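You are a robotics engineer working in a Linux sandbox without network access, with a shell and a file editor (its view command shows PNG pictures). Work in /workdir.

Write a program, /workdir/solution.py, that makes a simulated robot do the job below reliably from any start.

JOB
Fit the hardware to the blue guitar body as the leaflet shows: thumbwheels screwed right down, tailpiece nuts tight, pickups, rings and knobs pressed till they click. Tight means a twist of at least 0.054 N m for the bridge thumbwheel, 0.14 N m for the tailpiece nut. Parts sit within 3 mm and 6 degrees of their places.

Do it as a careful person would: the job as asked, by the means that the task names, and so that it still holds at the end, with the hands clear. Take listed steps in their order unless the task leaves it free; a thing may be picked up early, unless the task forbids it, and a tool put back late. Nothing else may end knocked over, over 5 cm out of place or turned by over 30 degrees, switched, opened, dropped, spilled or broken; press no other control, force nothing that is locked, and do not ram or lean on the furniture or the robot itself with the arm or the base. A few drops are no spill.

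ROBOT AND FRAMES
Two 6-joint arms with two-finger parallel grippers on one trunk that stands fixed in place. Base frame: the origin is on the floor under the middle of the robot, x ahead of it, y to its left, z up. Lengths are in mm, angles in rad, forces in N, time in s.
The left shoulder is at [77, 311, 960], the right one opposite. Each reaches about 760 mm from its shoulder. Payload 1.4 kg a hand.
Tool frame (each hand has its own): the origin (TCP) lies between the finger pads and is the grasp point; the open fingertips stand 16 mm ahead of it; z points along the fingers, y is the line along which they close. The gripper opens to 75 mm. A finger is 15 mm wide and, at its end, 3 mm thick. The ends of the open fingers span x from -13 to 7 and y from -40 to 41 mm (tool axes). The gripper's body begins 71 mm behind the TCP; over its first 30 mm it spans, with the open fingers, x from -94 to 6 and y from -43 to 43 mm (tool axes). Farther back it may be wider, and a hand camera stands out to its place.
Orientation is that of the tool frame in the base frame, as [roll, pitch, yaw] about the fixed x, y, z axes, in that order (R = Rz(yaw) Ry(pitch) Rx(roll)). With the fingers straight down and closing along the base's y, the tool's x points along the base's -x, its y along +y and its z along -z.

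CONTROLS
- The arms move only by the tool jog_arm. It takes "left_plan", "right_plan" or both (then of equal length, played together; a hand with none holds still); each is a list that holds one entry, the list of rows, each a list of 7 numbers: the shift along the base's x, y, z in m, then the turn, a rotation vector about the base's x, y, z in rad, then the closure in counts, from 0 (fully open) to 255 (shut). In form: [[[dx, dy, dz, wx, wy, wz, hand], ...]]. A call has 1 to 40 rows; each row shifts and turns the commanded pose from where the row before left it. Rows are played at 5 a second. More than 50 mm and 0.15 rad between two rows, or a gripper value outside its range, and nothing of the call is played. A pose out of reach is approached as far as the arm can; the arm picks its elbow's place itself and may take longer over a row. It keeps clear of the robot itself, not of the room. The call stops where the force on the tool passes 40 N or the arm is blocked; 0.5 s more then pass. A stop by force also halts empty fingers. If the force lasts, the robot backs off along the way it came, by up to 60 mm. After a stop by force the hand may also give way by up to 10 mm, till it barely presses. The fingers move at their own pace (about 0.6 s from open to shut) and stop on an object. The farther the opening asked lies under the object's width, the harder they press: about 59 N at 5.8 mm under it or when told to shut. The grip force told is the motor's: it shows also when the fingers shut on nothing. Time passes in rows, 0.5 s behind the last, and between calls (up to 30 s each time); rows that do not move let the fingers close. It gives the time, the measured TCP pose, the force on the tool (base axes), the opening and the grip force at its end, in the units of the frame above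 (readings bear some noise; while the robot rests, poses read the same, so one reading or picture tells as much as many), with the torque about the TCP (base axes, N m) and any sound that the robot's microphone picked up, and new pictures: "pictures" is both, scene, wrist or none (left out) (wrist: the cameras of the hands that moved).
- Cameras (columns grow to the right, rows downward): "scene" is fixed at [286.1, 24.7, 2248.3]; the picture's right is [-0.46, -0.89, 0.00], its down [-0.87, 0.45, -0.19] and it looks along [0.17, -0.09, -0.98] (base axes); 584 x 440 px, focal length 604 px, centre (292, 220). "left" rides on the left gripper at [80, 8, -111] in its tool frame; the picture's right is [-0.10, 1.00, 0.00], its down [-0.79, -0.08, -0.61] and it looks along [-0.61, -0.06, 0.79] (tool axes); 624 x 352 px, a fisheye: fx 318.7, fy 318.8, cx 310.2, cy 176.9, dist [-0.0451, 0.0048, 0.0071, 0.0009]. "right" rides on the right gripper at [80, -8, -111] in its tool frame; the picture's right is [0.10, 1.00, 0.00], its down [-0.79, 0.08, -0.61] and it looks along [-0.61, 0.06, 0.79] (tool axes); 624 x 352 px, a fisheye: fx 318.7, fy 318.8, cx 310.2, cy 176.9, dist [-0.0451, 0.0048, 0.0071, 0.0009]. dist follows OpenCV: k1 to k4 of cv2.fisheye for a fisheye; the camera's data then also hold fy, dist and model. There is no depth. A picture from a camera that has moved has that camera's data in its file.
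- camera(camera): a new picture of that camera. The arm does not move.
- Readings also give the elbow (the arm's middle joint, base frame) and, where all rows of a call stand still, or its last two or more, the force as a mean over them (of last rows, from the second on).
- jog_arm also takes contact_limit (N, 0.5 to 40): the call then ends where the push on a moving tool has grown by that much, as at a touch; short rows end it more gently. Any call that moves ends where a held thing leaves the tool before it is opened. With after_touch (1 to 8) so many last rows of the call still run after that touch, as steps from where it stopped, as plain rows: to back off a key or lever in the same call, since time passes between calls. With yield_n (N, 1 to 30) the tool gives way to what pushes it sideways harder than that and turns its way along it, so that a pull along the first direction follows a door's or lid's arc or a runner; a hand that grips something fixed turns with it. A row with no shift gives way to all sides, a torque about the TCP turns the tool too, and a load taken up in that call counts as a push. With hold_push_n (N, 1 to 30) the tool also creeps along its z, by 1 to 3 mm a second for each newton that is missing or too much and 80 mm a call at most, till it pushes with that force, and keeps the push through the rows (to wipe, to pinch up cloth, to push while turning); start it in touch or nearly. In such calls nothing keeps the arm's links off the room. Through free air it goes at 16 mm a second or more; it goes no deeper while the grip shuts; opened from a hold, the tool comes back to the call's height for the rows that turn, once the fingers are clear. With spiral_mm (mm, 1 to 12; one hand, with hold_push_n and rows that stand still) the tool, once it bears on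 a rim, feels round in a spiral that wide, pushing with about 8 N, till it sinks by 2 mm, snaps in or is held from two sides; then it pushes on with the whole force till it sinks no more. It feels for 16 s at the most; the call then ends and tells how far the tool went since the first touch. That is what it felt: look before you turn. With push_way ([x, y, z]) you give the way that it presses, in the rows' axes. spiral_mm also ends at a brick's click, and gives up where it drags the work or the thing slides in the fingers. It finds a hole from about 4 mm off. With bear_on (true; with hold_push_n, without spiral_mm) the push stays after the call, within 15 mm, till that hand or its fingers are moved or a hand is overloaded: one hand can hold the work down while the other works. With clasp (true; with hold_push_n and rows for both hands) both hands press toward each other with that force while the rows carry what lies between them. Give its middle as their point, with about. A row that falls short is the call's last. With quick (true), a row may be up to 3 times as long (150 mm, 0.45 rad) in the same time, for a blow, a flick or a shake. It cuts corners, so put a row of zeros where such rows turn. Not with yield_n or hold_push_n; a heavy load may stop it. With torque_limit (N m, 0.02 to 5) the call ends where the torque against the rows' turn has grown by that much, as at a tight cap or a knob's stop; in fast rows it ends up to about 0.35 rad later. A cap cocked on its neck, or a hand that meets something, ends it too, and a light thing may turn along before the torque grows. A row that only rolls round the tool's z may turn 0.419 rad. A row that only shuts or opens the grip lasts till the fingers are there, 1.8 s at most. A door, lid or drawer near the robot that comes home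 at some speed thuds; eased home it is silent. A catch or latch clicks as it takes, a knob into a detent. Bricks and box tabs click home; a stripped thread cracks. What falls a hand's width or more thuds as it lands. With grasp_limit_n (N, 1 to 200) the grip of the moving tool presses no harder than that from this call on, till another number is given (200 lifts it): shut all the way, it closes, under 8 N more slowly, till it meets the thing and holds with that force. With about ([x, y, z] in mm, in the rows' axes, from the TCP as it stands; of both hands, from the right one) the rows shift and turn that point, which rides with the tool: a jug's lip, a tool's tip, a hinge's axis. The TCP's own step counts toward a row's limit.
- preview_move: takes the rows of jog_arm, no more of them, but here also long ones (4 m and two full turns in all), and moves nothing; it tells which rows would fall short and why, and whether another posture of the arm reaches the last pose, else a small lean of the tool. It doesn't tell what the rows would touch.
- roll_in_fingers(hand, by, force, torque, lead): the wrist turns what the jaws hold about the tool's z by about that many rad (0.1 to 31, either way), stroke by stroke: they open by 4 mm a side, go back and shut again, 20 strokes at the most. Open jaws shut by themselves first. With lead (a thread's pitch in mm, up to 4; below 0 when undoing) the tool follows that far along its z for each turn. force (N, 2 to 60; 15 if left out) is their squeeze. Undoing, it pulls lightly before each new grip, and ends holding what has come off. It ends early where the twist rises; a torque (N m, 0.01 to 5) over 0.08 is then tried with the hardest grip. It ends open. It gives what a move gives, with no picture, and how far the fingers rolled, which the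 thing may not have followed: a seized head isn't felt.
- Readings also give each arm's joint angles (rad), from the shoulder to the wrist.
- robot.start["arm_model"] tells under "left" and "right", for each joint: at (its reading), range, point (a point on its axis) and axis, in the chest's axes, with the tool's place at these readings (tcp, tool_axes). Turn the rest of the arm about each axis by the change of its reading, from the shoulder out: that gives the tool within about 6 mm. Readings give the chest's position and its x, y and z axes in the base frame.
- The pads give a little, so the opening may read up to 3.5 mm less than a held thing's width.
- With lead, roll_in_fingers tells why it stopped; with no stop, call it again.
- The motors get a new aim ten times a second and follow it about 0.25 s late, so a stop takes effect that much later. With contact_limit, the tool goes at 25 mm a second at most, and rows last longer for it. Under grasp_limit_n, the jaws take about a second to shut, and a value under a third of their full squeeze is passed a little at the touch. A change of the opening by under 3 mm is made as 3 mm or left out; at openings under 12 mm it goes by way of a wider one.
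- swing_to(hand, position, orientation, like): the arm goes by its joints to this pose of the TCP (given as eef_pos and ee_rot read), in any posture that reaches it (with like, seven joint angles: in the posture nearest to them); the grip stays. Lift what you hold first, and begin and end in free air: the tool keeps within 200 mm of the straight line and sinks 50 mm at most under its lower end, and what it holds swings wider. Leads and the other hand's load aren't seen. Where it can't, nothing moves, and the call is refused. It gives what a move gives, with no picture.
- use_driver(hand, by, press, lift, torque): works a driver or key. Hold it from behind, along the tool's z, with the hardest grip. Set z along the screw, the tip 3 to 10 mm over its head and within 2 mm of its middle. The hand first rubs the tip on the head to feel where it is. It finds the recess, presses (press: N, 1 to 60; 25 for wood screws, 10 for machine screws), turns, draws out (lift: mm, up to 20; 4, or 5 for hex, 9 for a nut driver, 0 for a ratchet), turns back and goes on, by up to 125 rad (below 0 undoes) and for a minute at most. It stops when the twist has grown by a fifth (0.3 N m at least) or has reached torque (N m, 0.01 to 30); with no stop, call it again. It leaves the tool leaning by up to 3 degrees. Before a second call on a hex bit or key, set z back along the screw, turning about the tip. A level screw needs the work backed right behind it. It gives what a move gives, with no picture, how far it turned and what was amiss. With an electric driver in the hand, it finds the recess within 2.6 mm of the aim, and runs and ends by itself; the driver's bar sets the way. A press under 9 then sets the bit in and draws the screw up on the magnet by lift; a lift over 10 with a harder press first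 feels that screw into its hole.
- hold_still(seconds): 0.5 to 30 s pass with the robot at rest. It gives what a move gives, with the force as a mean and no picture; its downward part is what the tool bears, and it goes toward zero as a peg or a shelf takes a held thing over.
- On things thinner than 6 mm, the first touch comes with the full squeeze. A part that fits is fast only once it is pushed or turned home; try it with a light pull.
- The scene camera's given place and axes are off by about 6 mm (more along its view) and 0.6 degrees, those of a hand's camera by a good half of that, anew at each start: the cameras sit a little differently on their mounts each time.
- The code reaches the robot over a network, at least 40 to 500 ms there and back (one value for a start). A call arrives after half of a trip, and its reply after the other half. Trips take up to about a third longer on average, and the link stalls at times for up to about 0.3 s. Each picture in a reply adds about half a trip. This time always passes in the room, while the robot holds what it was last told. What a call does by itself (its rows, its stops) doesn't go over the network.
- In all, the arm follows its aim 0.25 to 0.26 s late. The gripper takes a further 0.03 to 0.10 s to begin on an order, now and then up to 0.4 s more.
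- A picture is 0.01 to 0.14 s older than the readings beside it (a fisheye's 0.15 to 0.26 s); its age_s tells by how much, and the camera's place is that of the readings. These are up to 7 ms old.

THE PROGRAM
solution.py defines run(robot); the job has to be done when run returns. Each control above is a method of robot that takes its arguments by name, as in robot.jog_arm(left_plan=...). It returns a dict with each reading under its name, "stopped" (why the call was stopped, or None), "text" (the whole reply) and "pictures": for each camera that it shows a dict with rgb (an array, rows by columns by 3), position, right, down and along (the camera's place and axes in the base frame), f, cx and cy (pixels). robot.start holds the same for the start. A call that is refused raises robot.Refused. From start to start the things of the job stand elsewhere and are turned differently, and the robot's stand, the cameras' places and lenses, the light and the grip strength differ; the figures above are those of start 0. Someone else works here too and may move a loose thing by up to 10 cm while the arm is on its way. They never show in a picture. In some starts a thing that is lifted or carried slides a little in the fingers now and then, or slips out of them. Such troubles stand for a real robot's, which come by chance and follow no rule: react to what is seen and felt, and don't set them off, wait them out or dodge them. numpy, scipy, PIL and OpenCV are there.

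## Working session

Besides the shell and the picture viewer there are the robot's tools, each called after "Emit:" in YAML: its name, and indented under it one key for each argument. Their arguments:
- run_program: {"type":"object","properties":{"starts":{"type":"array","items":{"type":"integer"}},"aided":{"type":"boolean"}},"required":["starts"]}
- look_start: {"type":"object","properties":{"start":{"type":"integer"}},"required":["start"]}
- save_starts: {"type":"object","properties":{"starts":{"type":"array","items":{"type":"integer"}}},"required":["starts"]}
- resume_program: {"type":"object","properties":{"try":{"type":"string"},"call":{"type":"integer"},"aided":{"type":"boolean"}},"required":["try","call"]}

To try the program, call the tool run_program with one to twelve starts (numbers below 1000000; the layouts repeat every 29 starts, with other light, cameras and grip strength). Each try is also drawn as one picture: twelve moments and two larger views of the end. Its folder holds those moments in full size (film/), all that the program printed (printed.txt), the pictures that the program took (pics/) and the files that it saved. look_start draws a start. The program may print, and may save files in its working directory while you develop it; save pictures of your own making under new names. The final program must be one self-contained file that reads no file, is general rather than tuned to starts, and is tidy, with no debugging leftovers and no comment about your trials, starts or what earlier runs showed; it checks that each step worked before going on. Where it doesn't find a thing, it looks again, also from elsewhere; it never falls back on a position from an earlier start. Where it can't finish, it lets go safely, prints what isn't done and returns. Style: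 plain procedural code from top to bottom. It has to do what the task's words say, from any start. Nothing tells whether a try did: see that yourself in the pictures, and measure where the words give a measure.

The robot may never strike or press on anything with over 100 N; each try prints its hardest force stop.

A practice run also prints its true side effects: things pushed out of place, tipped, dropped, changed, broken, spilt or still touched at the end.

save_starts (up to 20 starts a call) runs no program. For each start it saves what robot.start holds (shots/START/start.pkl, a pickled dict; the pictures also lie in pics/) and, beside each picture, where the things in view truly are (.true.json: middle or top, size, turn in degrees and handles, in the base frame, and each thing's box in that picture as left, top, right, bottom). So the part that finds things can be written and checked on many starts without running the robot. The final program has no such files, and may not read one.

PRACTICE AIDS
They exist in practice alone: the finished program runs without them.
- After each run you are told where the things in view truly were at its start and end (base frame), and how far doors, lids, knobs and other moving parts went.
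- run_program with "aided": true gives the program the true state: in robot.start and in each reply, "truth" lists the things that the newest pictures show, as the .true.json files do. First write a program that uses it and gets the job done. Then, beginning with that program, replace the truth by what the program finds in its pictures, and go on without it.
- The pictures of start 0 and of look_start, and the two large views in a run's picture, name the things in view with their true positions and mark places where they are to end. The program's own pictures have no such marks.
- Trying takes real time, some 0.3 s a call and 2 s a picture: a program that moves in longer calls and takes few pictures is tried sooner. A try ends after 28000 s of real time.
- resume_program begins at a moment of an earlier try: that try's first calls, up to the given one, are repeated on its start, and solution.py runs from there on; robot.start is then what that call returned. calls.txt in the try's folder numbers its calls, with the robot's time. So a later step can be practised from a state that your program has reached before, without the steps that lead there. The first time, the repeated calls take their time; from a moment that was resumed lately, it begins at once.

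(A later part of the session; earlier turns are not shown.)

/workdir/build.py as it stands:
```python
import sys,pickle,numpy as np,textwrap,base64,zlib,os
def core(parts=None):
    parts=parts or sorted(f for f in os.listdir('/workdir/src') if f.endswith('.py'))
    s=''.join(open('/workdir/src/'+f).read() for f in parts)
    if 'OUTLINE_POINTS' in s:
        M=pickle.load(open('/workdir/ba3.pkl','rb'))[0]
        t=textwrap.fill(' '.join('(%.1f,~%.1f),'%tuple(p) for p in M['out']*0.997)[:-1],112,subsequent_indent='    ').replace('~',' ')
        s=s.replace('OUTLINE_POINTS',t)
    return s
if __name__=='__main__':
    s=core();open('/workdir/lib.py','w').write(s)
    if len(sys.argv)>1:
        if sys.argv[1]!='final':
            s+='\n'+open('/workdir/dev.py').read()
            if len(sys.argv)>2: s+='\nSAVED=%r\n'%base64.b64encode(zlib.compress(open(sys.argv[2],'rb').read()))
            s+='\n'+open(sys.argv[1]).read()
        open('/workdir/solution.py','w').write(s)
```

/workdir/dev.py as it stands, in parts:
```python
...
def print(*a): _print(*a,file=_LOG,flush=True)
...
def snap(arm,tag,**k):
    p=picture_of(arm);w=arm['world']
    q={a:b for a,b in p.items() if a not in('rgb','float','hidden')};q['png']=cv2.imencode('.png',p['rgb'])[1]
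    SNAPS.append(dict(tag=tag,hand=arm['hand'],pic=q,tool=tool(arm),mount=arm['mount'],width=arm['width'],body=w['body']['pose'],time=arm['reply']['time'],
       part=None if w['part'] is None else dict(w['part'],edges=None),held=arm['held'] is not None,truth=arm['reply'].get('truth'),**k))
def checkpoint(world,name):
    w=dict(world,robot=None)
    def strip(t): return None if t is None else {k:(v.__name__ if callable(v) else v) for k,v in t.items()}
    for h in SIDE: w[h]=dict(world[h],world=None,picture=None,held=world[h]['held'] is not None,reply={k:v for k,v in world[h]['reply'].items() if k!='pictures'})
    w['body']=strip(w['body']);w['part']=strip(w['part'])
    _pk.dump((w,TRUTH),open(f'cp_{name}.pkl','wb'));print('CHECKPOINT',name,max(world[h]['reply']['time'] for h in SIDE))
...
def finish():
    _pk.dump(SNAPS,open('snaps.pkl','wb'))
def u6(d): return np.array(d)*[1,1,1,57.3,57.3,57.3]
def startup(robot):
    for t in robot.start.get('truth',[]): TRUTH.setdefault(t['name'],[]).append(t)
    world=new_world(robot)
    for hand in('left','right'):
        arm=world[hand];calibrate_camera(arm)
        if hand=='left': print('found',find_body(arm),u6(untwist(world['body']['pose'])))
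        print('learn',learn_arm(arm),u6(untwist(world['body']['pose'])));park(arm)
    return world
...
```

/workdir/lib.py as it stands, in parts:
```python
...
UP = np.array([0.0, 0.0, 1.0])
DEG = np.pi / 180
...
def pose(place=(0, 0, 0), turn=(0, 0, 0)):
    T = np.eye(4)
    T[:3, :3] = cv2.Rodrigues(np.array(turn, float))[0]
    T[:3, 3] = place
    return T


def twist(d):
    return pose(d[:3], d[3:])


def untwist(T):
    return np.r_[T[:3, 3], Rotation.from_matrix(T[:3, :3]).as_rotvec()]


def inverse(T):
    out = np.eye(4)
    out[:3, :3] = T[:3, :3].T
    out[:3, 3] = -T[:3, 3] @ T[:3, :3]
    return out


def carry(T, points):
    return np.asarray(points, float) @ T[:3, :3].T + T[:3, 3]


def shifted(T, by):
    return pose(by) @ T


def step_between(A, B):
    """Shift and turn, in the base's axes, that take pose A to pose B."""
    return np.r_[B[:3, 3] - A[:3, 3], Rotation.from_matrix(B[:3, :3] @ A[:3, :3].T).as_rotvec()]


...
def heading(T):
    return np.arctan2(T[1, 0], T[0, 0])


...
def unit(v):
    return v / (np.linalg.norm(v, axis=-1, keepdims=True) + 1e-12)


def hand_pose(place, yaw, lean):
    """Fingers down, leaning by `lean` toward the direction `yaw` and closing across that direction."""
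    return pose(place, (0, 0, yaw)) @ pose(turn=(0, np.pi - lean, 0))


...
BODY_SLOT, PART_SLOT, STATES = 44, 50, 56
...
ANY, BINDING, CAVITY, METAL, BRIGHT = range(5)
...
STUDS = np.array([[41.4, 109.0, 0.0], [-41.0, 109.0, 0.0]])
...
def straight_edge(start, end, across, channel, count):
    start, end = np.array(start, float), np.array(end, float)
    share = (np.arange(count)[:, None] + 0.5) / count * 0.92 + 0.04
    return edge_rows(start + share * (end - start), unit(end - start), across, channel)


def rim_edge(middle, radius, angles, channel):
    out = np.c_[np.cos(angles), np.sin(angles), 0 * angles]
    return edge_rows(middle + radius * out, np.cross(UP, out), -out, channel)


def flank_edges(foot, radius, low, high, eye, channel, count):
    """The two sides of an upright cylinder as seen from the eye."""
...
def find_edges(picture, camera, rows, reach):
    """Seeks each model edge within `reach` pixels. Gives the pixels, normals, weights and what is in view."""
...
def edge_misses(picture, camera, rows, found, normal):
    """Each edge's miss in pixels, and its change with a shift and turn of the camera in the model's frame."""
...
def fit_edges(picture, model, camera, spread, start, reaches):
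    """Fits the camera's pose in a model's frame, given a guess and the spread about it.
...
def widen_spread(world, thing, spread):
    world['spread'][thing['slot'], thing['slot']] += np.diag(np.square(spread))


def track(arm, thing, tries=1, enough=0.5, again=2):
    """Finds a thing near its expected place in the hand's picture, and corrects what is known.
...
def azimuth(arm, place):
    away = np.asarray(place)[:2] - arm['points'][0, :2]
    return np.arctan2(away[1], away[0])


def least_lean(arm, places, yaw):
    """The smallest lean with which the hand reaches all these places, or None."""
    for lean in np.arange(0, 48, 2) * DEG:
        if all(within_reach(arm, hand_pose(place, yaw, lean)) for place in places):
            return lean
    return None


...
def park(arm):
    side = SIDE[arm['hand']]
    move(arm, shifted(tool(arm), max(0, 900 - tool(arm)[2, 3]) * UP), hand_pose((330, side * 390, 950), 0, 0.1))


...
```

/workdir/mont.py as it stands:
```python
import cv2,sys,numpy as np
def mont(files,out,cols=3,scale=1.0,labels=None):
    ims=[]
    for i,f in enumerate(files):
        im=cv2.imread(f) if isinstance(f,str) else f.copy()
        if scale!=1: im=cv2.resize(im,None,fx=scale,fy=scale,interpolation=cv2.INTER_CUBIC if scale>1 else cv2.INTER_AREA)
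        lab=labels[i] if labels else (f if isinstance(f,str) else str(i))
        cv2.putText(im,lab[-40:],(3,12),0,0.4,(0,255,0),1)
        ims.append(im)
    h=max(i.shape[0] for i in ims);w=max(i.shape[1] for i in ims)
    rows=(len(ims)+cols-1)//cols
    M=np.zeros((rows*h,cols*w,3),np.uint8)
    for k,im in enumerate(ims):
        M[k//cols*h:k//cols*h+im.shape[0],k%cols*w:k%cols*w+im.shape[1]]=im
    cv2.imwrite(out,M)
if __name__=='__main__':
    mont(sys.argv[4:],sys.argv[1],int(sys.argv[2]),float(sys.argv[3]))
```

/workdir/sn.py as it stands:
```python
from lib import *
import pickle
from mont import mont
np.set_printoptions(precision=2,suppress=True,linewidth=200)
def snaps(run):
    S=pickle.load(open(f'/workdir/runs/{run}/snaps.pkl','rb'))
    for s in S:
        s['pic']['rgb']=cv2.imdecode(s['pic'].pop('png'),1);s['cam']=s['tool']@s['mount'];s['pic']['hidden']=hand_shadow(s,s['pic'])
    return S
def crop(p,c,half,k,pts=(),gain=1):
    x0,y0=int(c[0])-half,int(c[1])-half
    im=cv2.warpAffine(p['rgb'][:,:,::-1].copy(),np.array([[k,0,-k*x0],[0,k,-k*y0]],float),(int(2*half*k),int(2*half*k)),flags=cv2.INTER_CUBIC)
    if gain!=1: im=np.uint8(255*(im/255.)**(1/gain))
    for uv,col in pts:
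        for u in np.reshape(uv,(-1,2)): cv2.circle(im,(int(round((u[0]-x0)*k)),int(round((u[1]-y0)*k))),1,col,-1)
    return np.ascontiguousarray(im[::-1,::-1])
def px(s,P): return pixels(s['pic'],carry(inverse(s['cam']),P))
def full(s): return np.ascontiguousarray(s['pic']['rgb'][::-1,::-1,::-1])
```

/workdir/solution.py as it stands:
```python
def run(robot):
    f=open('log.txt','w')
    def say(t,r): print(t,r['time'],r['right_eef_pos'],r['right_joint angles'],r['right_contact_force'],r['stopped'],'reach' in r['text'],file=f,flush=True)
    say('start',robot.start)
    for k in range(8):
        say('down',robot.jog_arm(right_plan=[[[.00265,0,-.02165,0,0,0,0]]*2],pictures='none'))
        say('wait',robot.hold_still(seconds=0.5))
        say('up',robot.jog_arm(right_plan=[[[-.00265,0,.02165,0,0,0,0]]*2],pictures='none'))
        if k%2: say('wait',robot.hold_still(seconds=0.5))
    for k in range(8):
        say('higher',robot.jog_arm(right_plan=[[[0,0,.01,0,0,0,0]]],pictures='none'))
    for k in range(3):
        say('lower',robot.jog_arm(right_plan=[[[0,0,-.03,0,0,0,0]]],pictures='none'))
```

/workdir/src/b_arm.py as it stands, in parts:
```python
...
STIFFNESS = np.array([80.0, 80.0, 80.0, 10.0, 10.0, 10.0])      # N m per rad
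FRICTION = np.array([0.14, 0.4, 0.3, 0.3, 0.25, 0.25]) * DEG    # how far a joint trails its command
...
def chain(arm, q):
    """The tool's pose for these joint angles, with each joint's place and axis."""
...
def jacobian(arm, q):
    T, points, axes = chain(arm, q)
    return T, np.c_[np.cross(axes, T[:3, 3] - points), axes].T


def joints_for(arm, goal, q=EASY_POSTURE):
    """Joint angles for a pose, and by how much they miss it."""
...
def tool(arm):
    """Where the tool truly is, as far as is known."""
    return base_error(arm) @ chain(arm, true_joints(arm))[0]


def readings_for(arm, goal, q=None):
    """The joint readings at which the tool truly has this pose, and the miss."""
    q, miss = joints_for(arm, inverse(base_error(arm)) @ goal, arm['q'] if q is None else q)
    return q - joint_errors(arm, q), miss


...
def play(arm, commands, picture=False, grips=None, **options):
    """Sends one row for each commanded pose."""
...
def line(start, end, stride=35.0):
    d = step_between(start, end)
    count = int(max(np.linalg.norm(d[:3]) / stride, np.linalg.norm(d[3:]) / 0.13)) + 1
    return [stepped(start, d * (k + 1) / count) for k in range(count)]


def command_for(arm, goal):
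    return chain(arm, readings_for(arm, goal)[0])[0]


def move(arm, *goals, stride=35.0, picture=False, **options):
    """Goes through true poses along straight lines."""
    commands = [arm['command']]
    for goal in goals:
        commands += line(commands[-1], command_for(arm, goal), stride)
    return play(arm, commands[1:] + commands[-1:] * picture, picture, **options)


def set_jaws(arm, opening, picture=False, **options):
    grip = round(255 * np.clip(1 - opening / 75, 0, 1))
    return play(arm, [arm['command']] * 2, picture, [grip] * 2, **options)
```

View /workdir/v/a.png

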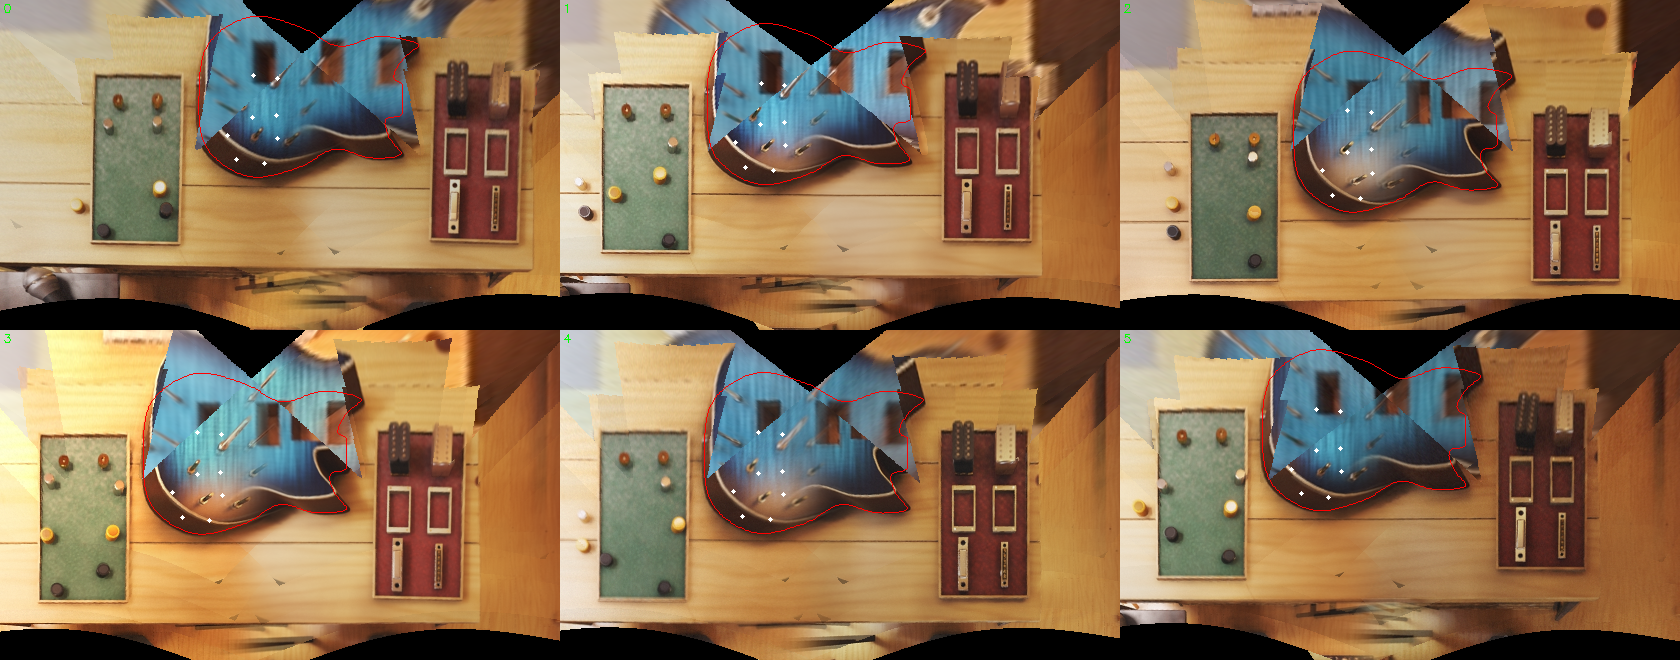

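```bash
cd /workdir; cat > src/e_parts.py <<'E'


# ---------------------------------------------------------------- the parts
# A part's frame lies in the middle of its foot, with x along its length. Shapes: a drum is (radius, low, high),
# a disc (x, y, height, radius), a plate (half length, half width, height), a box also has its low height.

POLES = [(x, y) for x in (-25.5, -15.3, -5.1, 5.1, 15.3, 25.5) for y in (-9, 9)]
KINDS = {
    'thumbwheel': dict(hand='left', size=(20, 20, 6), tip=-2.5, drums=[(10, 0, 6)], discs=[(0, 0, 6, 10), (0, 0, 6, 3.3)]),
    'nut': dict(hand='left', size=(18.6, 18.6, 15), tip=3, drums=[(9.3, 0, 14)], discs=[(0, 0, 15, 8.6)]),
    'black knob': dict(hand='left', size=(25, 25, 16), tip=3, drums=[(12.5, 0, 13)], discs=[(0, 0, 16, 9.8)]),
    'gold knob': dict(hand='left', size=(25, 25, 16), tip=3, drums=[(12.5, 0, 13)], discs=[(0, 0, 16, 9.8)]),
    'tailpiece': dict(hand='right', size=(104, 19, 14), tip=2.5, boxes=[(52, 9.5, 10, 0)],
                      discs=[(x, 0, 10, 4.7) for x in (-41.2, 41.2)]),
    'bridge': dict(hand='right', size=(88, 14, 14), tip=2.5, boxes=[(44, 6.8, 11, 0)],
                   discs=[(x, 0, 11, 3.1) for x in (-37.1, 37.1)]),
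    'ring': dict(hand='right', size=(90, 46, 8), tip=2, boxes=[(45, 23, 8, 0)], plates=[(35.3, 19.3, 8)]),
    'black pickup': dict(hand='right', size=(70, 38, 28), tip=19, boxes=[(34, 18.3, 27, 0)],
                         discs=[(x, y, 28, 2.3) for x, y in POLES]),
    'silver pickup': dict(hand='right', size=(70, 38, 28), tip=19, boxes=[(34.5, 18.6, 27, 0)],
                          discs=[(x, y, 28, 2.3) for x, y in POLES])}


def plate_edges(half_x, half_y, height, facing=None):
    """The sides of a level rectangle; with `facing`, only those turned toward that point."""
    rows = [np.zeros((0, 10))]
    corners = np.array([(1, 1), (-1, 1), (-1, -1), (1, -1), (1, 1)]) * (half_x, half_y)
    for start, end in zip(corners, corners[1:]):
        out = np.cross(unit(np.r_[end - start, 0]), UP)
        if facing is None or (facing[:2] - start) @ out[:2] > 20:
            count = max(6, int(np.linalg.norm(end - start) / 4))
            rows.append(straight_edge(np.r_[start, height], np.r_[end, height], -out, ANY, count))
    return np.vstack(rows)


def part_edges(part, eye):
    kind, rows = KINDS[part['kind']], []
    for x, y, height, radius in kind.get('discs', []):
        count = 24 if radius > 6 else 16 if radius > 3 else 8
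        rows.append(rim_edge((x, y, height), radius, np.arange(count) * 2 * np.pi / count, ANY))
    for radius, low, high in kind.get('drums', []):
        rows.append(flank_edges(np.zeros(3), radius, low, high, eye, ANY, 5))
        rows.append(rim_edge(low * UP, radius, np.arctan2(eye[1], eye[0]) + np.linspace(-1.3, 1.3, 10), ANY))
    for half_x, half_y, height, low in kind.get('boxes', []):
        rows += [plate_edges(half_x, half_y, height), plate_edges(half_x, half_y, low, eye)]
    rows += [plate_edges(*plate) for plate in kind.get('plates', [])]
    return np.vstack(rows)


def new_part(world, kind, T):
    world['part'] = dict(kind=kind, edges=part_edges, slot=slice(PART_SLOT, STATES), fewest=16, farthest=15, pose=T)
    return world['part']
E
python3 build.py; cat > p1.py <<'E'
from sn import *
import sys
NAMES={'bridge thumbwheel':'thumbwheel','tailpiece nut':'nut','gold volume knob':'gold knob','black tone knob':'black knob','stop tailpiece':'tailpiece','saddle bridge':'bridge','pickup ring':'ring','black bridge pickup':'black pickup','silver neck pickup':'silver pickup'}
def views(kind):
    for r in (0,3,9,12,20,24):
        for s in ALL[r]:
            if NAMES.get(s['tag'])==kind:
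                t=s['true'];T=pose((*s['est'][:2],t['foot_top_z'][0]),(0,0,(t['yaw']+90)*DEG+heading(s['body'])))
                yield r,s,T
ALL={r:snaps(f'009_start{r}') for r in (0,3,9,12,20,24)}
def fit(s,T,kind,tries=8):
    part=dict(kind=kind);cam=inverse(T)@s['cam'];sp=np.diag(np.square([2,2,0.3,.003,.003,0.02 if KINDS[kind]['hand']=='right' else 1e-4]))
    best=None
    for k,st in enumerate(np.random.default_rng(0).multivariate_normal(np.zeros(6),sp,tries)):
        d,told,m,seen=fit_edges(s['pic'],lambda e:part_edges(part,e),cam,sp,st*(k>0),[6,4,3,2.5,2.5])
        if best is None or m>best[1]: best=d,m,seen
    return T@inverse(twist(best[0])),best[1]/max(1,best[2])
if __name__=='__main__':
    ims=[];lab=[]
    for kind in sys.argv[1:]:
        V=list(views(kind))[1::2]
        for r,s,T in V[:12 if KINDS[kind]['hand']=='left' else 6]:
            F,sh=fit(s,T,kind);rows=part_edges(dict(kind=kind),(inverse(F)@s['cam'])[:3,3])
            half,k=(32,4) if KINDS[kind]['hand']=='left' else (85,1.5)
            ims.append(crop(s['pic'],px(s,carry(F,(0,0,8))),half,k,[(px(s,carry(F,rows[:,:3])),(0,0,255))],1.3));lab.append('%d %.2f %s'%(r,sh,(F-T)[:3,3].round(1)))
    mont(ims,'v/a.png',6,1,lab)
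E
python3 p1.py thumbwheel nut
```

```text
(no output)
```

View /workdir/v/a.png

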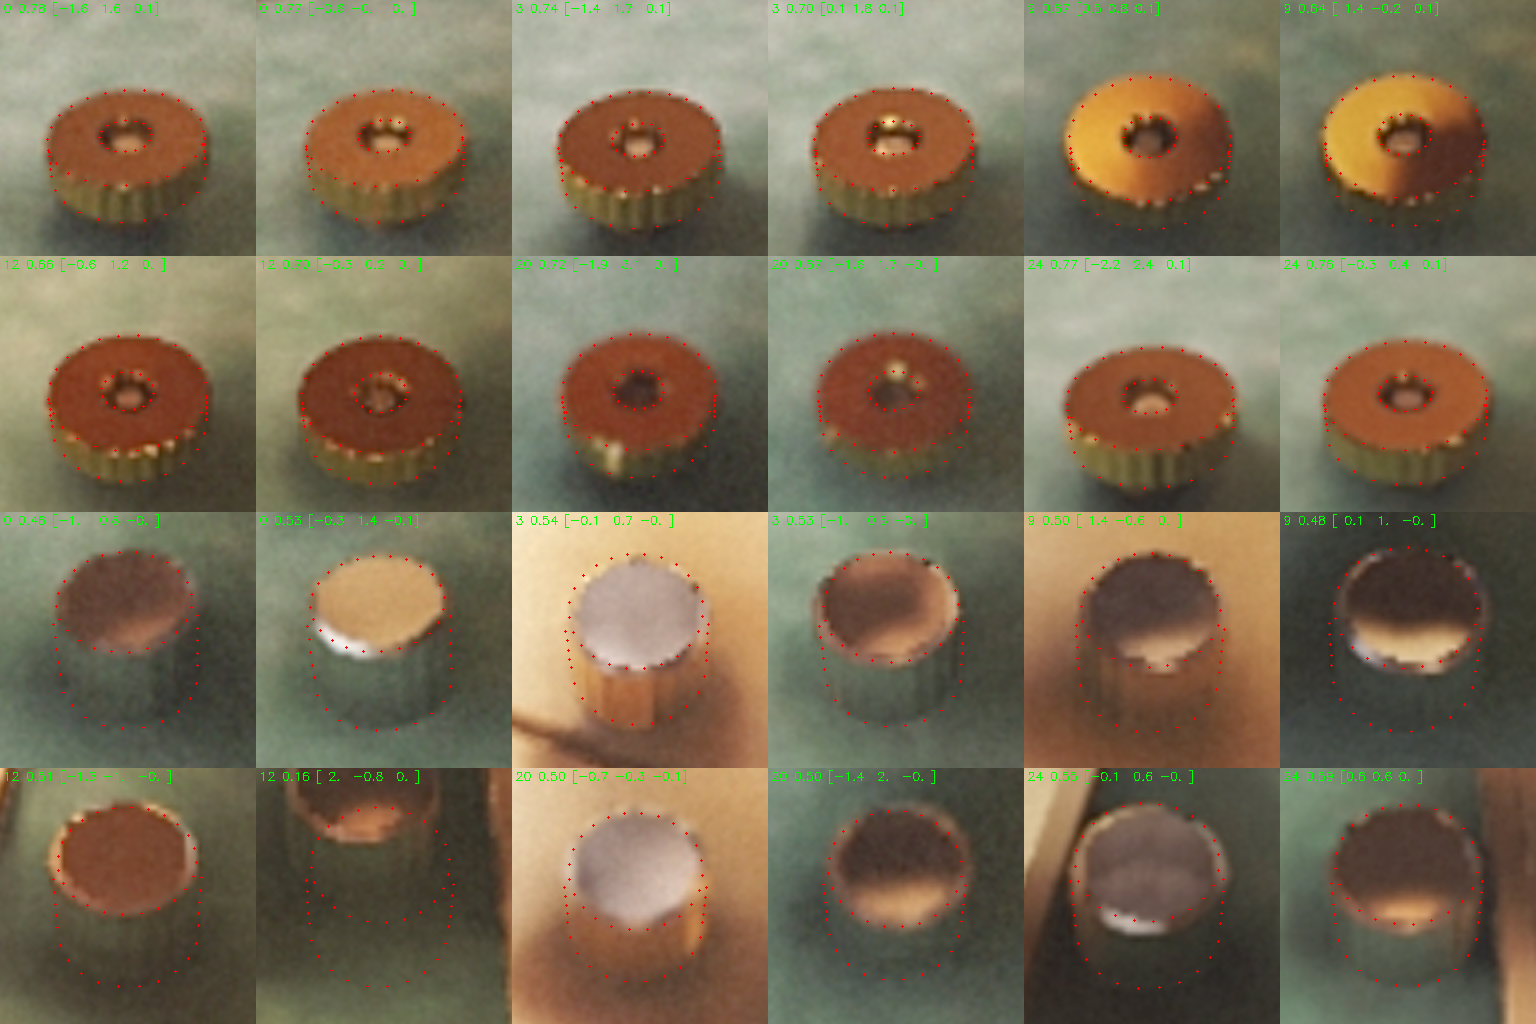

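```bash
cd /workdir; python3 p1.py "black knob" "gold knob"; cp v/a.png v/b.png; python3 p1.py tailpiece bridge ring "black pickup" "silver pickup"
```

```text
(no output)
```

View /workdir/v/b.png

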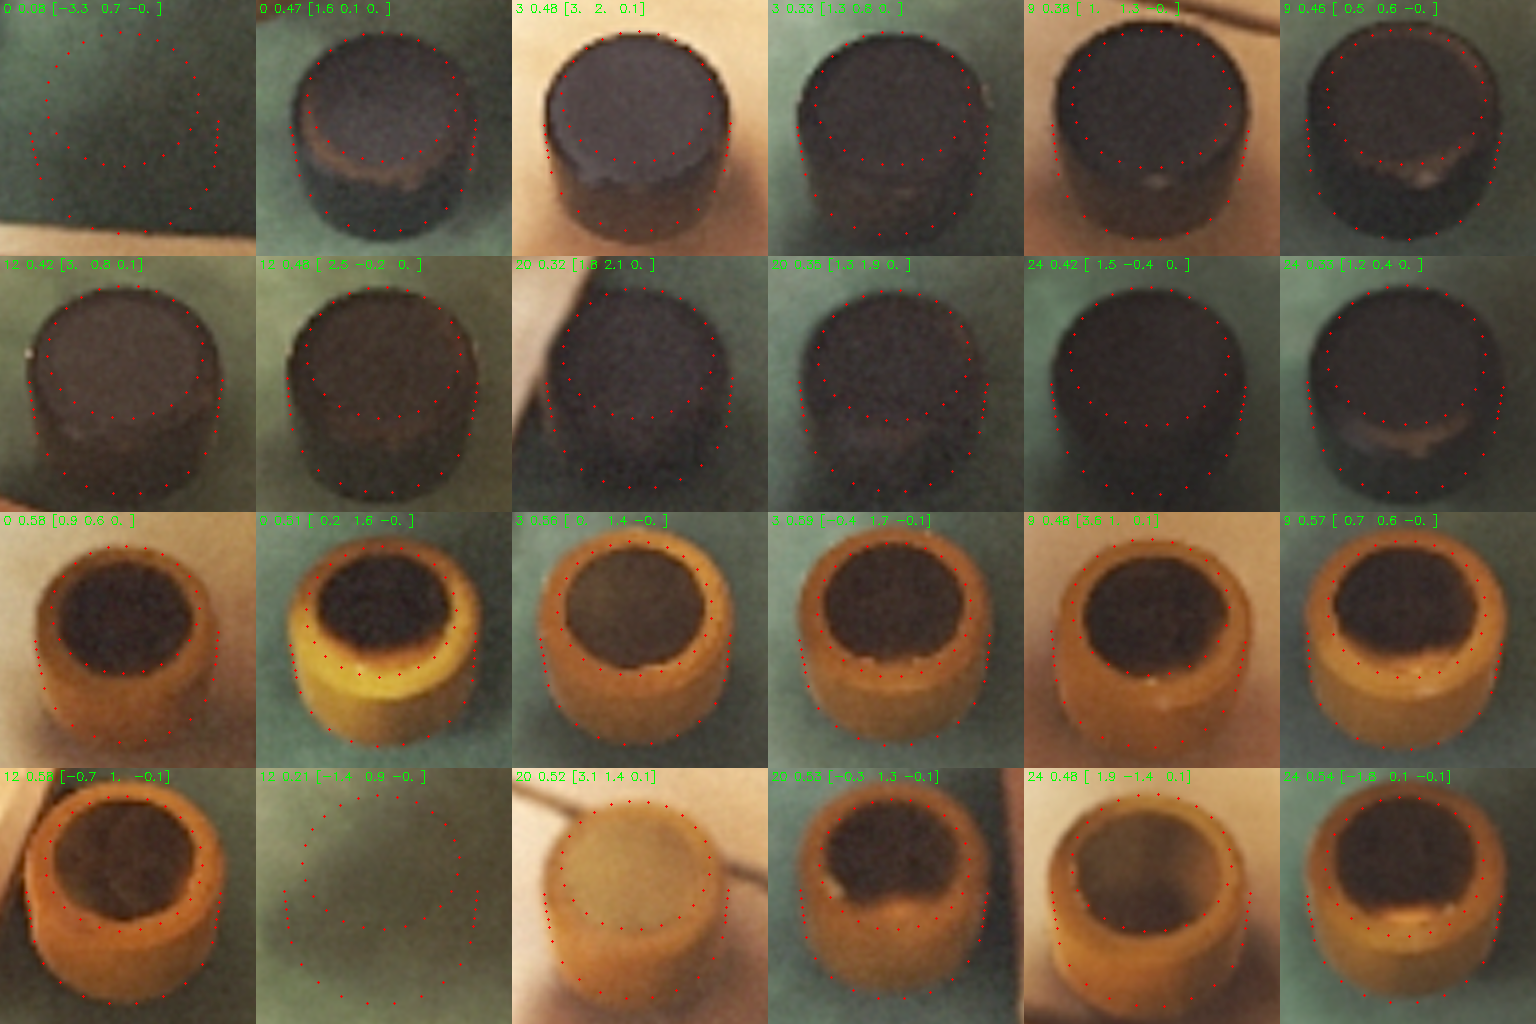

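View /workdir/v/a.png

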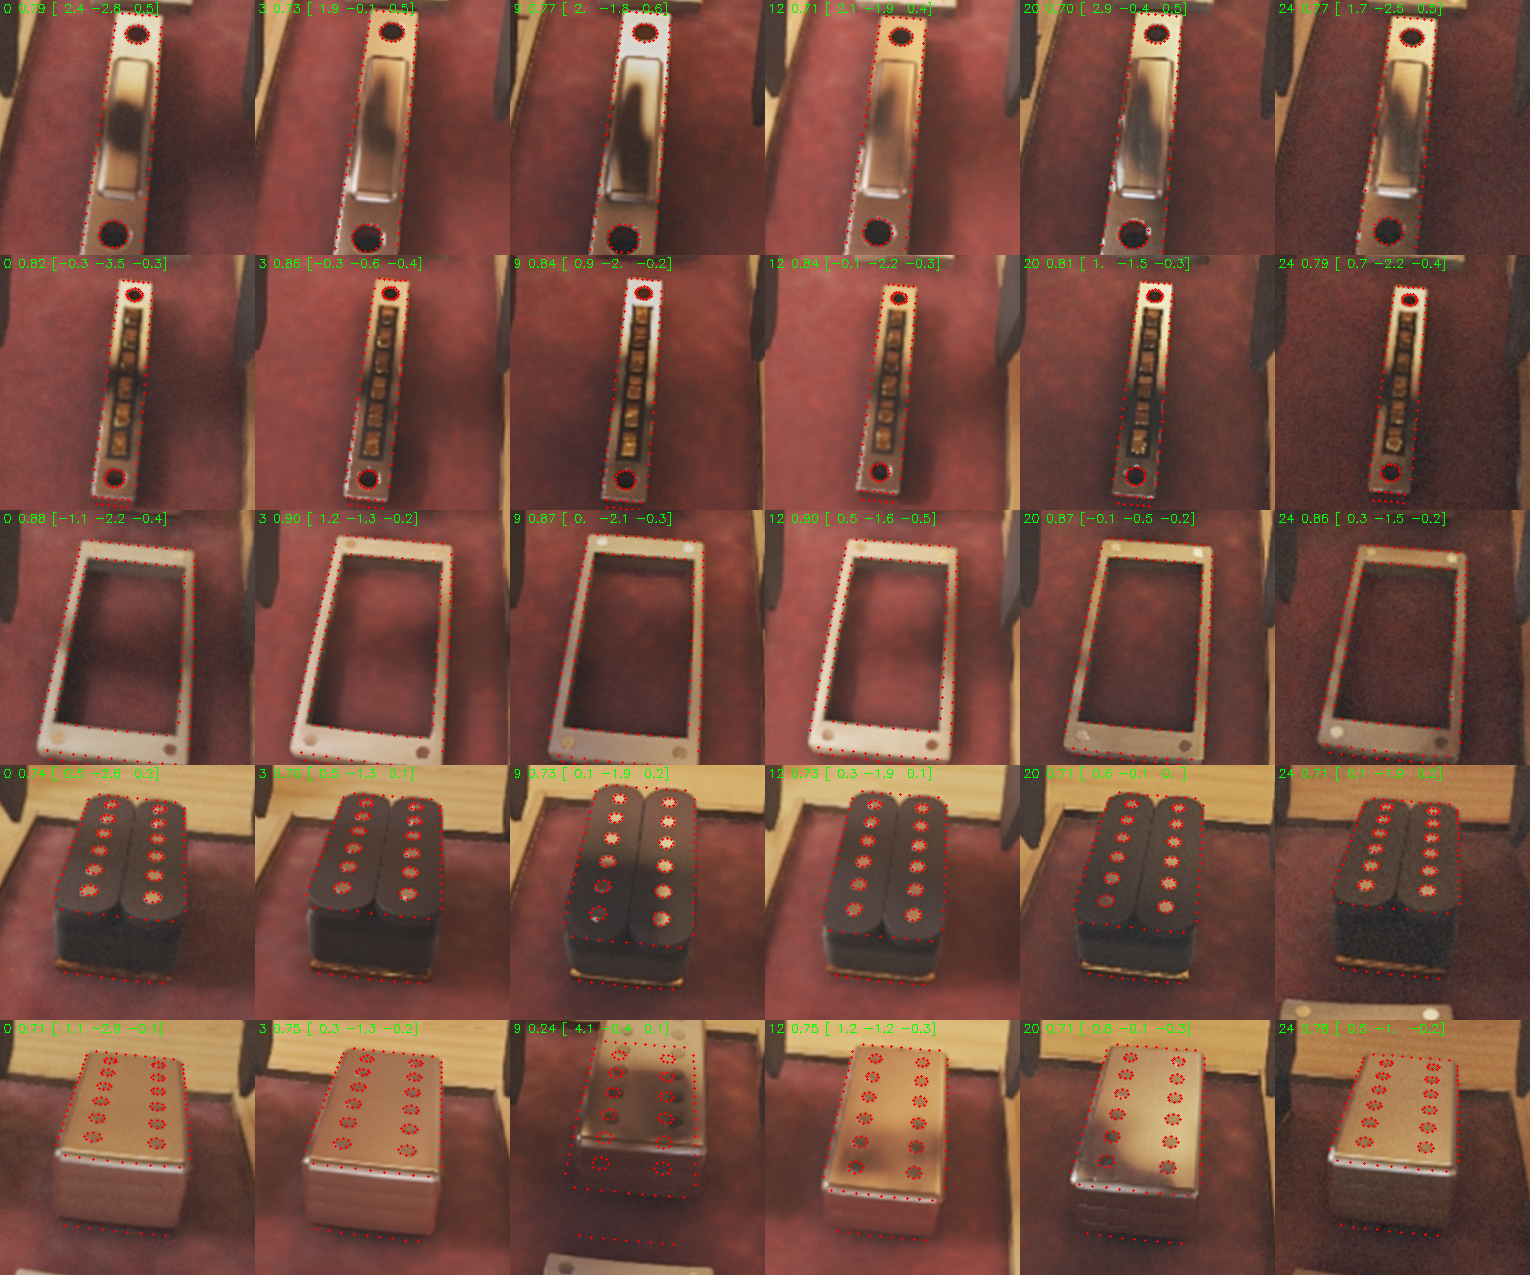

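```bash
cd /workdir; cat > p2.py <<'E'
from p1 import *
import lib
MOD={
'thumbwheel':([10,6,3.3,10,0],lambda p:dict(discs=[(0,0,p[1],p[0]),(0,0,p[1],p[2])],drums=[(p[3],p[4],6)]),[0,2,3,4]),
'nut':([8.0,15,9.3,13.8],lambda p:dict(discs=[(0,0,p[1],p[0]),(0,0,p[3],p[2])],drums=[(p[2],0,13)]),[0,2,3]),
'black knob':([11.9,14.7,12.3,0],lambda p:dict(discs=[(0,0,p[1],p[0])],drums=[(p[2],p[3],13)]),[0,1,2]),
'gold knob':([11.9,14.7,12.3,0,8.7,16],lambda p:dict(discs=[(0,0,p[1],p[0]),(0,0,p[5],p[4])],drums=[(p[2],p[3],13)]),[0,1,2,3,4]),
'tailpiece':([52,9.5,11,4.7,41.2],lambda p:dict(boxes=[(p[0],p[1],p[2],0)],discs=[(x,0,p[2],p[3]) for x in(-p[4],p[4])]),[0,1,2,3,4]),
'bridge':([44,6.8,10,3.1,37.1],lambda p:dict(boxes=[(p[0],p[1],p[2],0)],discs=[(x,0,p[2],p[3]) for x in(-p[4],p[4])]),[0,1,2,3,4]),
'ring':([45,23,7,35.3,19.3],lambda p:dict(boxes=[(p[0],p[1],p[2],0)],plates=[(p[3],p[4],p[2])]),[0,1,2,3,4]),
'black pickup':([34,18.3,27,0,27.5,10.2,9,2.3],lambda p:dict(boxes=[(p[0],p[1],p[2],p[3])],discs=[(x*p[5],y*p[6],p[4],p[7]) for x in(-2.5,-1.5,-.5,.5,1.5,2.5) for y in(-1,1)]),[0,1,2,3,5,6,7]),
'silver pickup':([34.5,18.6,27,0,27.5,10.2,9,2.3],lambda p:dict(boxes=[(p[0],p[1],p[2],p[3])],discs=[(x*p[5],y*p[6],p[4],p[7]) for x in(-2.5,-1.5,-.5,.5,1.5,2.5) for y in(-1,1)]),[0,1,2,3,5,6,7])}
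for kind in sys.argv[1:]:
    p,f,free=MOD[kind];p=np.array(p,float);KINDS[kind].update(f(p))
    V=[(s,*fit(s,T,kind)) for r,s,T in views(kind)];m=np.median([v[2] for v in V]);V=[(s,T) for s,T,sh in V if sh>0.7*m]
    sp=np.diag(np.square([2,2,0.2,.002,.002,0.02 if KINDS[kind]['hand']=='right' else 1e-4]))
    def score(p):
        KINDS[kind].update(f(p));t=0
        for s,T in V:
            cam=inverse(T)@s['cam'];d,told,m,seen=fit_edges(s['pic'],lambda e:part_edges(dict(kind=kind),e),cam,sp,np.zeros(6),[2.5,2])
            c=twist(d)@cam;rows=part_edges(dict(kind=kind),c[:3,3]);fo,n,w,vis=find_edges(s['pic'],c,rows,2);miss=edge_misses(s['pic'],c,rows,fo,n)[0]
            t+=np.sum((w>0)*np.exp(-(miss/0.7)**2))/vis.sum()
        return t/len(V)
    b=score(p);b0=b
    for st in(0.5,0.5,0.25,0.25,0.12):
        for k in free:
            for sg in(1,-1):
                q=p.copy();q[k]+=sg*st;s_=score(q)
                if s_>b: p,b=q,s_;break
    print(kind,len(V),round(b0,3),round(b,3),p)
E
(python3 p2.py thumbwheel nut "black knob" "gold knob" & python3 p2.py tailpiece bridge ring "black pickup" "silver pickup"; wait)
```

```text
thumbwheel 22 0.604 0.668 [10.25  6.    3.3  10.25  0.5 ]
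nut 22 0.498 0.506 [ 7.88 15.    9.3  14.17]
black knob 22 0.537 0.66 [12.15 15.32 12.18  0.  ]
gold knob 22 0.612 0.788 [12.27 14.83 12.43 -0.5   8.95 16.  ]
tailpiece 12 0.694 0.791 [52.5   9.62 11.38  4.7  41.2 ]
bridge 12 0.757 0.777 [44.37  6.8   9.38  3.1  37.1 ]
ring 11 0.802 0.829 [45.   23.    6.88 35.55 19.43]
black pickup 11 0.638 0.745 [32.88 18.8  26.88  0.38 27.5  10.2   9.    2.3 ]
silver pickup 11 0.622 0.657 [33.87 18.72 26.5   1.62 27.5  10.2   9.    2.3 ]
```

```bash
cd /workdir; python3 - <<'E'
s=open('src/e_parts.py').read()
a=s.index("KINDS = {");b=s.index("def plate_edges")
s=s[:a]+'''KINDS = {
    'thumbwheel': dict(hand='left', size=(20.5, 20.5, 6), tip=-2.5, drums=[(10.25, 0.5, 6)],
                       discs=[(0, 0, 6, 10.25), (0, 0, 6, 3.3)]),
    'nut': dict(hand='left', size=(18.6, 18.6, 15), tip=3, drums=[(9.3, 0, 13)], discs=[(0, 0, 15, 7.9), (0, 0, 14.2, 9.3)]),
    'black knob': dict(hand='left', size=(25, 25, 16), tip=3, drums=[(12.2, 0, 13)], discs=[(0, 0, 15.3, 12.15)]),
    'gold knob': dict(hand='left', size=(25, 25, 16), tip=3, drums=[(12.4, 0, 13)],
                      discs=[(0, 0, 14.8, 12.3), (0, 0, 16, 8.95)]),
    'tailpiece': dict(hand='right', size=(104, 19, 14), tip=2.5, boxes=[(52.3, 9.6, 11.4, 0)],
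                      discs=[(x, 0, 11.4, 4.7) for x in (-41.2, 41.2)]),
    'bridge': dict(hand='right', size=(88, 14, 14), tip=2.5, boxes=[(44.2, 6.8, 9.4, 0)],
                   discs=[(x, 0, 9.4, 3.1) for x in (-37.1, 37.1)]),
    'ring': dict(hand='right', size=(90, 46, 8), tip=1.5, boxes=[(45, 23, 6.9, 0)], plates=[(35.5, 19.4, 6.9)]),
    'black pickup': dict(hand='right', size=(70, 38, 28), tip=19, boxes=[(33, 18.8, 26.9, 0.4)],
                         discs=[(x, y, 27.5, 2.3) for x, y in POLES]),
    'silver pickup': dict(hand='right', size=(70, 38, 28), tip=19, boxes=[(33.9, 18.7, 26.5, 1.6)],
                          discs=[(x, y, 27.5, 2.3) for x, y in POLES])}


'''+s[b:]
open('src/e_parts.py','w').write(s)
s=open('src/b_arm.py').read()
s=s.replace('''def command_for(arm, goal):
    return chain(arm, readings_for(arm, goal)[0])[0]
''','''def command_for(arm, goal, force=(0, 0, 0)):
    """The command under which the tool has this true pose while it exerts the force."""
    q = readings_for(arm, goal)[0]
    return chain(arm, q + np.asarray(force) @ jacobian(arm, q)[1][:3] / 1000 / STIFFNESS)[0]
''')
open('src/b_arm.py','w').write(s)
E
cat > src/f_work.py <<'E'


# ---------------------------------------------------------------- guided moves

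def look(arm, tries=3):
    """Corrects what is known of the arm and the body by the hand's picture."""
    return track(arm, arm['world']['body'], tries)


def lead_of(arm):
    return joints_for(arm, arm['command'], arm['q'])[0] - arm['q']


def settle(arm, goal, tolerance=1.0, tries=6, picture=False):
    """Brings the tool to a true pose. Each joint's command is led ahead by what its friction holds back."""
    for _ in range(tries):
        q = readings_for(arm, goal)[0]
        command = chain(arm, q + 0.7 * FRICTION * np.tanh((q - arm['q']) / (0.1 * DEG)))[0]
        commands = line(arm['command'], command, 12)
        play(arm, commands + commands[-1:] * picture, picture)
        miss = step_between(tool(arm), goal)
        print('      settle', u6(miss))
        if np.linalg.norm(miss[:3] * (1, 1, 0.7)) < tolerance:
            break
    return miss


def pinch_pose(place, tip, yaw, lean):
    """The hand's pose with its pads on the upright through `place` and its lowest point `tip` above it."""
    return hand_pose(place + (tip + 5.9 * np.cos(lean) + 5.7 * np.sin(lean)) * UP, yaw, lean) @ pose((0, 0, -10))
E
cat > ex7.py <<'E'
def run(robot):
    try:
        world=startup(robot);checkpoint(world,'up')
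        arm=world['left'];body=world['body'];B0=body['pose'].copy()
        stud=carry(B0,STUDS[1]);yaw=azimuth(arm,stud)
        lean=least_lean(arm,[stud+25*UP,stud+70*UP],yaw);print('lean',lean/DEG)
        G=lambda: pinch_pose(carry(body['pose'],STUDS[1]),10,yaw,lean)
        move(arm,shifted(G(),45*UP),picture=True);print(look(arm));set_jaws(arm,32)
        move(arm,shifted(G(),22*UP),picture=True);print(look(arm));snap(arm,'above')
        settle(arm,G(),1.5,picture=True);print(look(arm));snap(arm,'at')
        set_jaws(arm,0,picture=True,grasp_limit_n=25);snap(arm,'grip')
        T0=tool(arm);pull=np.array([-230,-55,0.])
        reset=False
        for k in range(1,9):
            u=k/8;before=tool(arm)
            goal=pinch_pose(stud+u*pull,10,yaw+u*0.2,lean*(1-0.5*u))
            play(arm,line(arm['command'],command_for(arm,goal,unit(pull)*6),8)+[command_for(arm,goal,unit(pull)*6)],True)
            at=carry(tool(arm),(0,0,10));old=carry(body['pose'],STUDS[1]);d=(at-old)*(1,1,0)
            r=old-carry(body['pose'],(0,30,0));w=np.cross(r,d)[2]/(120**2+r[:2]@r[:2])
            body['pose']=pose(old+d,w*UP)@pose(-old)@body['pose'];widen_spread(world,body,(4,4,0,0,0,0.03))
            print('pull',k,'w',w/DEG,look(arm,15),u6(untwist(body['pose'])),'miss',u6(step_between(tool(arm),goal)));snap(arm,'pull')
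            J=jacobian(arm,arm['q'])[1];r_=arm['reply'];tau=np.r_[np.array(r_['left_contact_force'])/1000,r_['left_moment']]@J;print('tau',tau,'K',tau/lead_of(arm))
        move(arm,tool(arm));set_jaws(arm,32,grasp_limit_n=200);move(arm,shifted(tool(arm),50*UP),picture=True);widen_spread(world,body,(3,3,0,0,0,0.02));print(look(arm,10),u6(untwist(body['pose'])))
        set_jaws(arm,75);park(arm);checkpoint(world,'near')
    except Exception: _tb.print_exc();print(_tb.format_exc())
    finish()
E
python3 build.py ex7.py
```

```text
(no output)
```

Emit:
run_program:
  starts: [0,24]
  aided: true

```text
start 0: the program ran to its end; ended at 90 s after 51 calls; force stops 0; side effects: none; picture: runs/013_start0/film.png
truly, at the start (base frame, mm): saddle bridge middle [436.0, -425.0, 753.0], turned -91.0 degrees; stop tailpiece middle [437.0, -345.0, 753.0], turned -91.0 degrees; silver neck pickup middle [652.0, -429.0, 760.0], turned -91.0 degrees; pickup ring middle [547.0, -427.0, 750.0], turned -91.0 degrees; black bridge pickup middle [653.0, -349.0, 760.0], turned -91.0 degrees; pickup ring middle [548.0, -347.0, 750.0], turned -91.0 degrees; bridge thumbwheel middle [633.0, 326.0, 756.0], turned -90.0 degrees; tailpiece nut middle [586.0, 344.0, 753.0], turned 125.0 degrees; gold volume knob middle [434.0, 404.0, 748.0], turned 175.0 degrees; black tone knob middle [383.0, 349.0, 754.0], turned 126.0 degrees; bridge thumbwheel middle [633.0, 250.0, 756.0], turned -90.0 degrees; tailpiece nut middle [589.0, 249.0, 753.0], turned -126.0 degrees; gold volume knob middle [465.0, 242.0, 754.0], turned 107.0 degrees; black tone knob middle [425.0, 229.0, 754.0], turned -90.0 degrees; hand microphone middle [234.0, 419.0, 774.0], turned 94.0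 degrees; cassette winder crank middle [240.0, 634.0, 792.0], turned to -0.0 degrees (shut 0.0, open 360.0)
truly, at the end (base frame, mm): saddle bridge middle [436.0, -425.0, 753.0], turned -91.0 degrees; stop tailpiece middle [437.0, -345.0, 753.0], turned -91.0 degrees; silver neck pickup middle [652.0, -429.0, 760.0], turned -91.0 degrees; pickup ring middle [547.0, -427.0, 750.0], turned -91.0 degrees; black bridge pickup middle [653.0, -349.0, 760.0], turned -91.0 degrees; pickup ring middle [548.0, -347.0, 750.0], turned -91.0 degrees; bridge thumbwheel middle [633.0, 326.0, 756.0], turned -90.0 degrees; tailpiece nut middle [586.0, 344.0, 753.0], turned 125.0 degrees; gold volume knob middle [434.0, 404.0, 748.0], turned 175.0 degrees; black tone knob middle [383.0, 349.0, 754.0], turned 126.0 degrees; bridge thumbwheel middle [633.0, 250.0, 756.0], turned -90.0 degrees; tailpiece nut middle [589.0, 249.0, 753.0], turned -126.0 degrees; gold volume knob middle [465.0, 242.0, 754.0], turned 107.0 degrees; black tone knob middle [425.0, 229.0, 754.0], turned -90.0 degrees; hand microphone middle [234.0, 419.0, 774.0], turned 94.0 degrees; pickup tray middle [539.0, -387.0, 746.0], turned -91.0 degrees
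truly, parts that move: cassette winder crank turns from 0 (shut) to 360 (open) degrees: -0 at the start, -0 to -0 on the way, -0 at the end
solution.py:803: RuntimeWarning: divide by zero encountered in divide
  J=jacobian(arm,arm['q'])[1];r_=arm['reply'];tau=np.r_[np.array(r_['left_contact_force'])/1000,r_['left_moment']]@J;print('tau',tau,'K',tau/lead_of(arm))

start 24: the program ran to its end; ended at 84 s after 49 calls; force stops 0; side effects: none; picture: runs/013_start24/film.png
truly, at the start (base frame, mm): saddle bridge middle [439.0, -326.0, 753.0], turned -90.0 degrees; stop tailpiece middle [440.0, -246.0, 753.0], turned -90.0 degrees; silver neck pickup middle [655.0, -328.0, 760.0], turned -90.0 degrees; pickup ring middle [550.0, -327.0, 750.0], turned -90.0 degrees; black bridge pickup middle [648.0, -259.0, 760.0], turned 83.0 degrees; pickup ring middle [551.0, -247.0, 750.0], turned -90.0 degrees; bridge thumbwheel middle [633.0, 426.0, 756.0], turned -90.0 degrees; tailpiece nut middle [537.0, 461.0, 753.0], turned 109.0 degrees; gold volume knob middle [500.0, 509.0, 748.0], turned 150.0 degrees; black tone knob middle [446.0, 446.0, 754.0], turned 179.0 degrees; bridge thumbwheel middle [633.0, 350.0, 756.0], turned -90.0 degrees; tailpiece nut middle [555.0, 314.0, 753.0], turned -58.0 degrees; gold volume knob middle [494.0, 332.0, 754.0], turned -162.0 degrees; black tone knob middle [403.0, 336.0, 754.0], turned -30.0 degrees; hand microphone middle [234.0, 519.0, 774.0], turned 94.0 degrees; pick dish middle [30.0, 520.0, 765.0], turned 90.0 degrees
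truly, at the end (base frame, mm): saddle bridge middle [439.0, -326.0, 753.0], turned -90.0 degrees; stop tailpiece middle [440.0, -246.0, 753.0], turned -90.0 degrees; silver neck pickup middle [655.0, -328.0, 760.0], turned -90.0 degrees; pickup ring middle [550.0, -327.0, 750.0], turned -90.0 degrees; black bridge pickup middle [648.0, -259.0, 760.0], turned 83.0 degrees; pickup ring middle [551.0, -247.0, 750.0], turned -90.0 degrees; bridge thumbwheel middle [633.0, 426.0, 756.0], turned -90.0 degrees; tailpiece nut middle [537.0, 461.0, 753.0], turned 109.0 degrees; gold volume knob middle [500.0, 509.0, 748.0], turned 150.0 degrees; black tone knob middle [446.0, 446.0, 754.0], turned 179.0 degrees; bridge thumbwheel middle [633.0, 350.0, 756.0], turned -90.0 degrees; tailpiece nut middle [555.0, 314.0, 753.0], turned -58.0 degrees; gold volume knob middle [494.0, 332.0, 754.0], turned -162.0 degrees; black tone knob middle [403.0, 336.0, 754.0], turned -30.0 degrees; knob tray middle [528.0, 388.0, 749.0], turned -90.0 degrees; pickup tray middle [543.0, -287.0, 746.0], turned -90.0 degrees
solution.py:803: RuntimeWarning: divide by zero encountered in divide
  J=jacobian(arm,arm['q'])[1];r_=arm['reply'];tau=np.r_[np.array(r_['left_contact_force'])/1000,r_['left_moment']]@J;print('tau',tau,'K',tau/lead_of(arm))
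```

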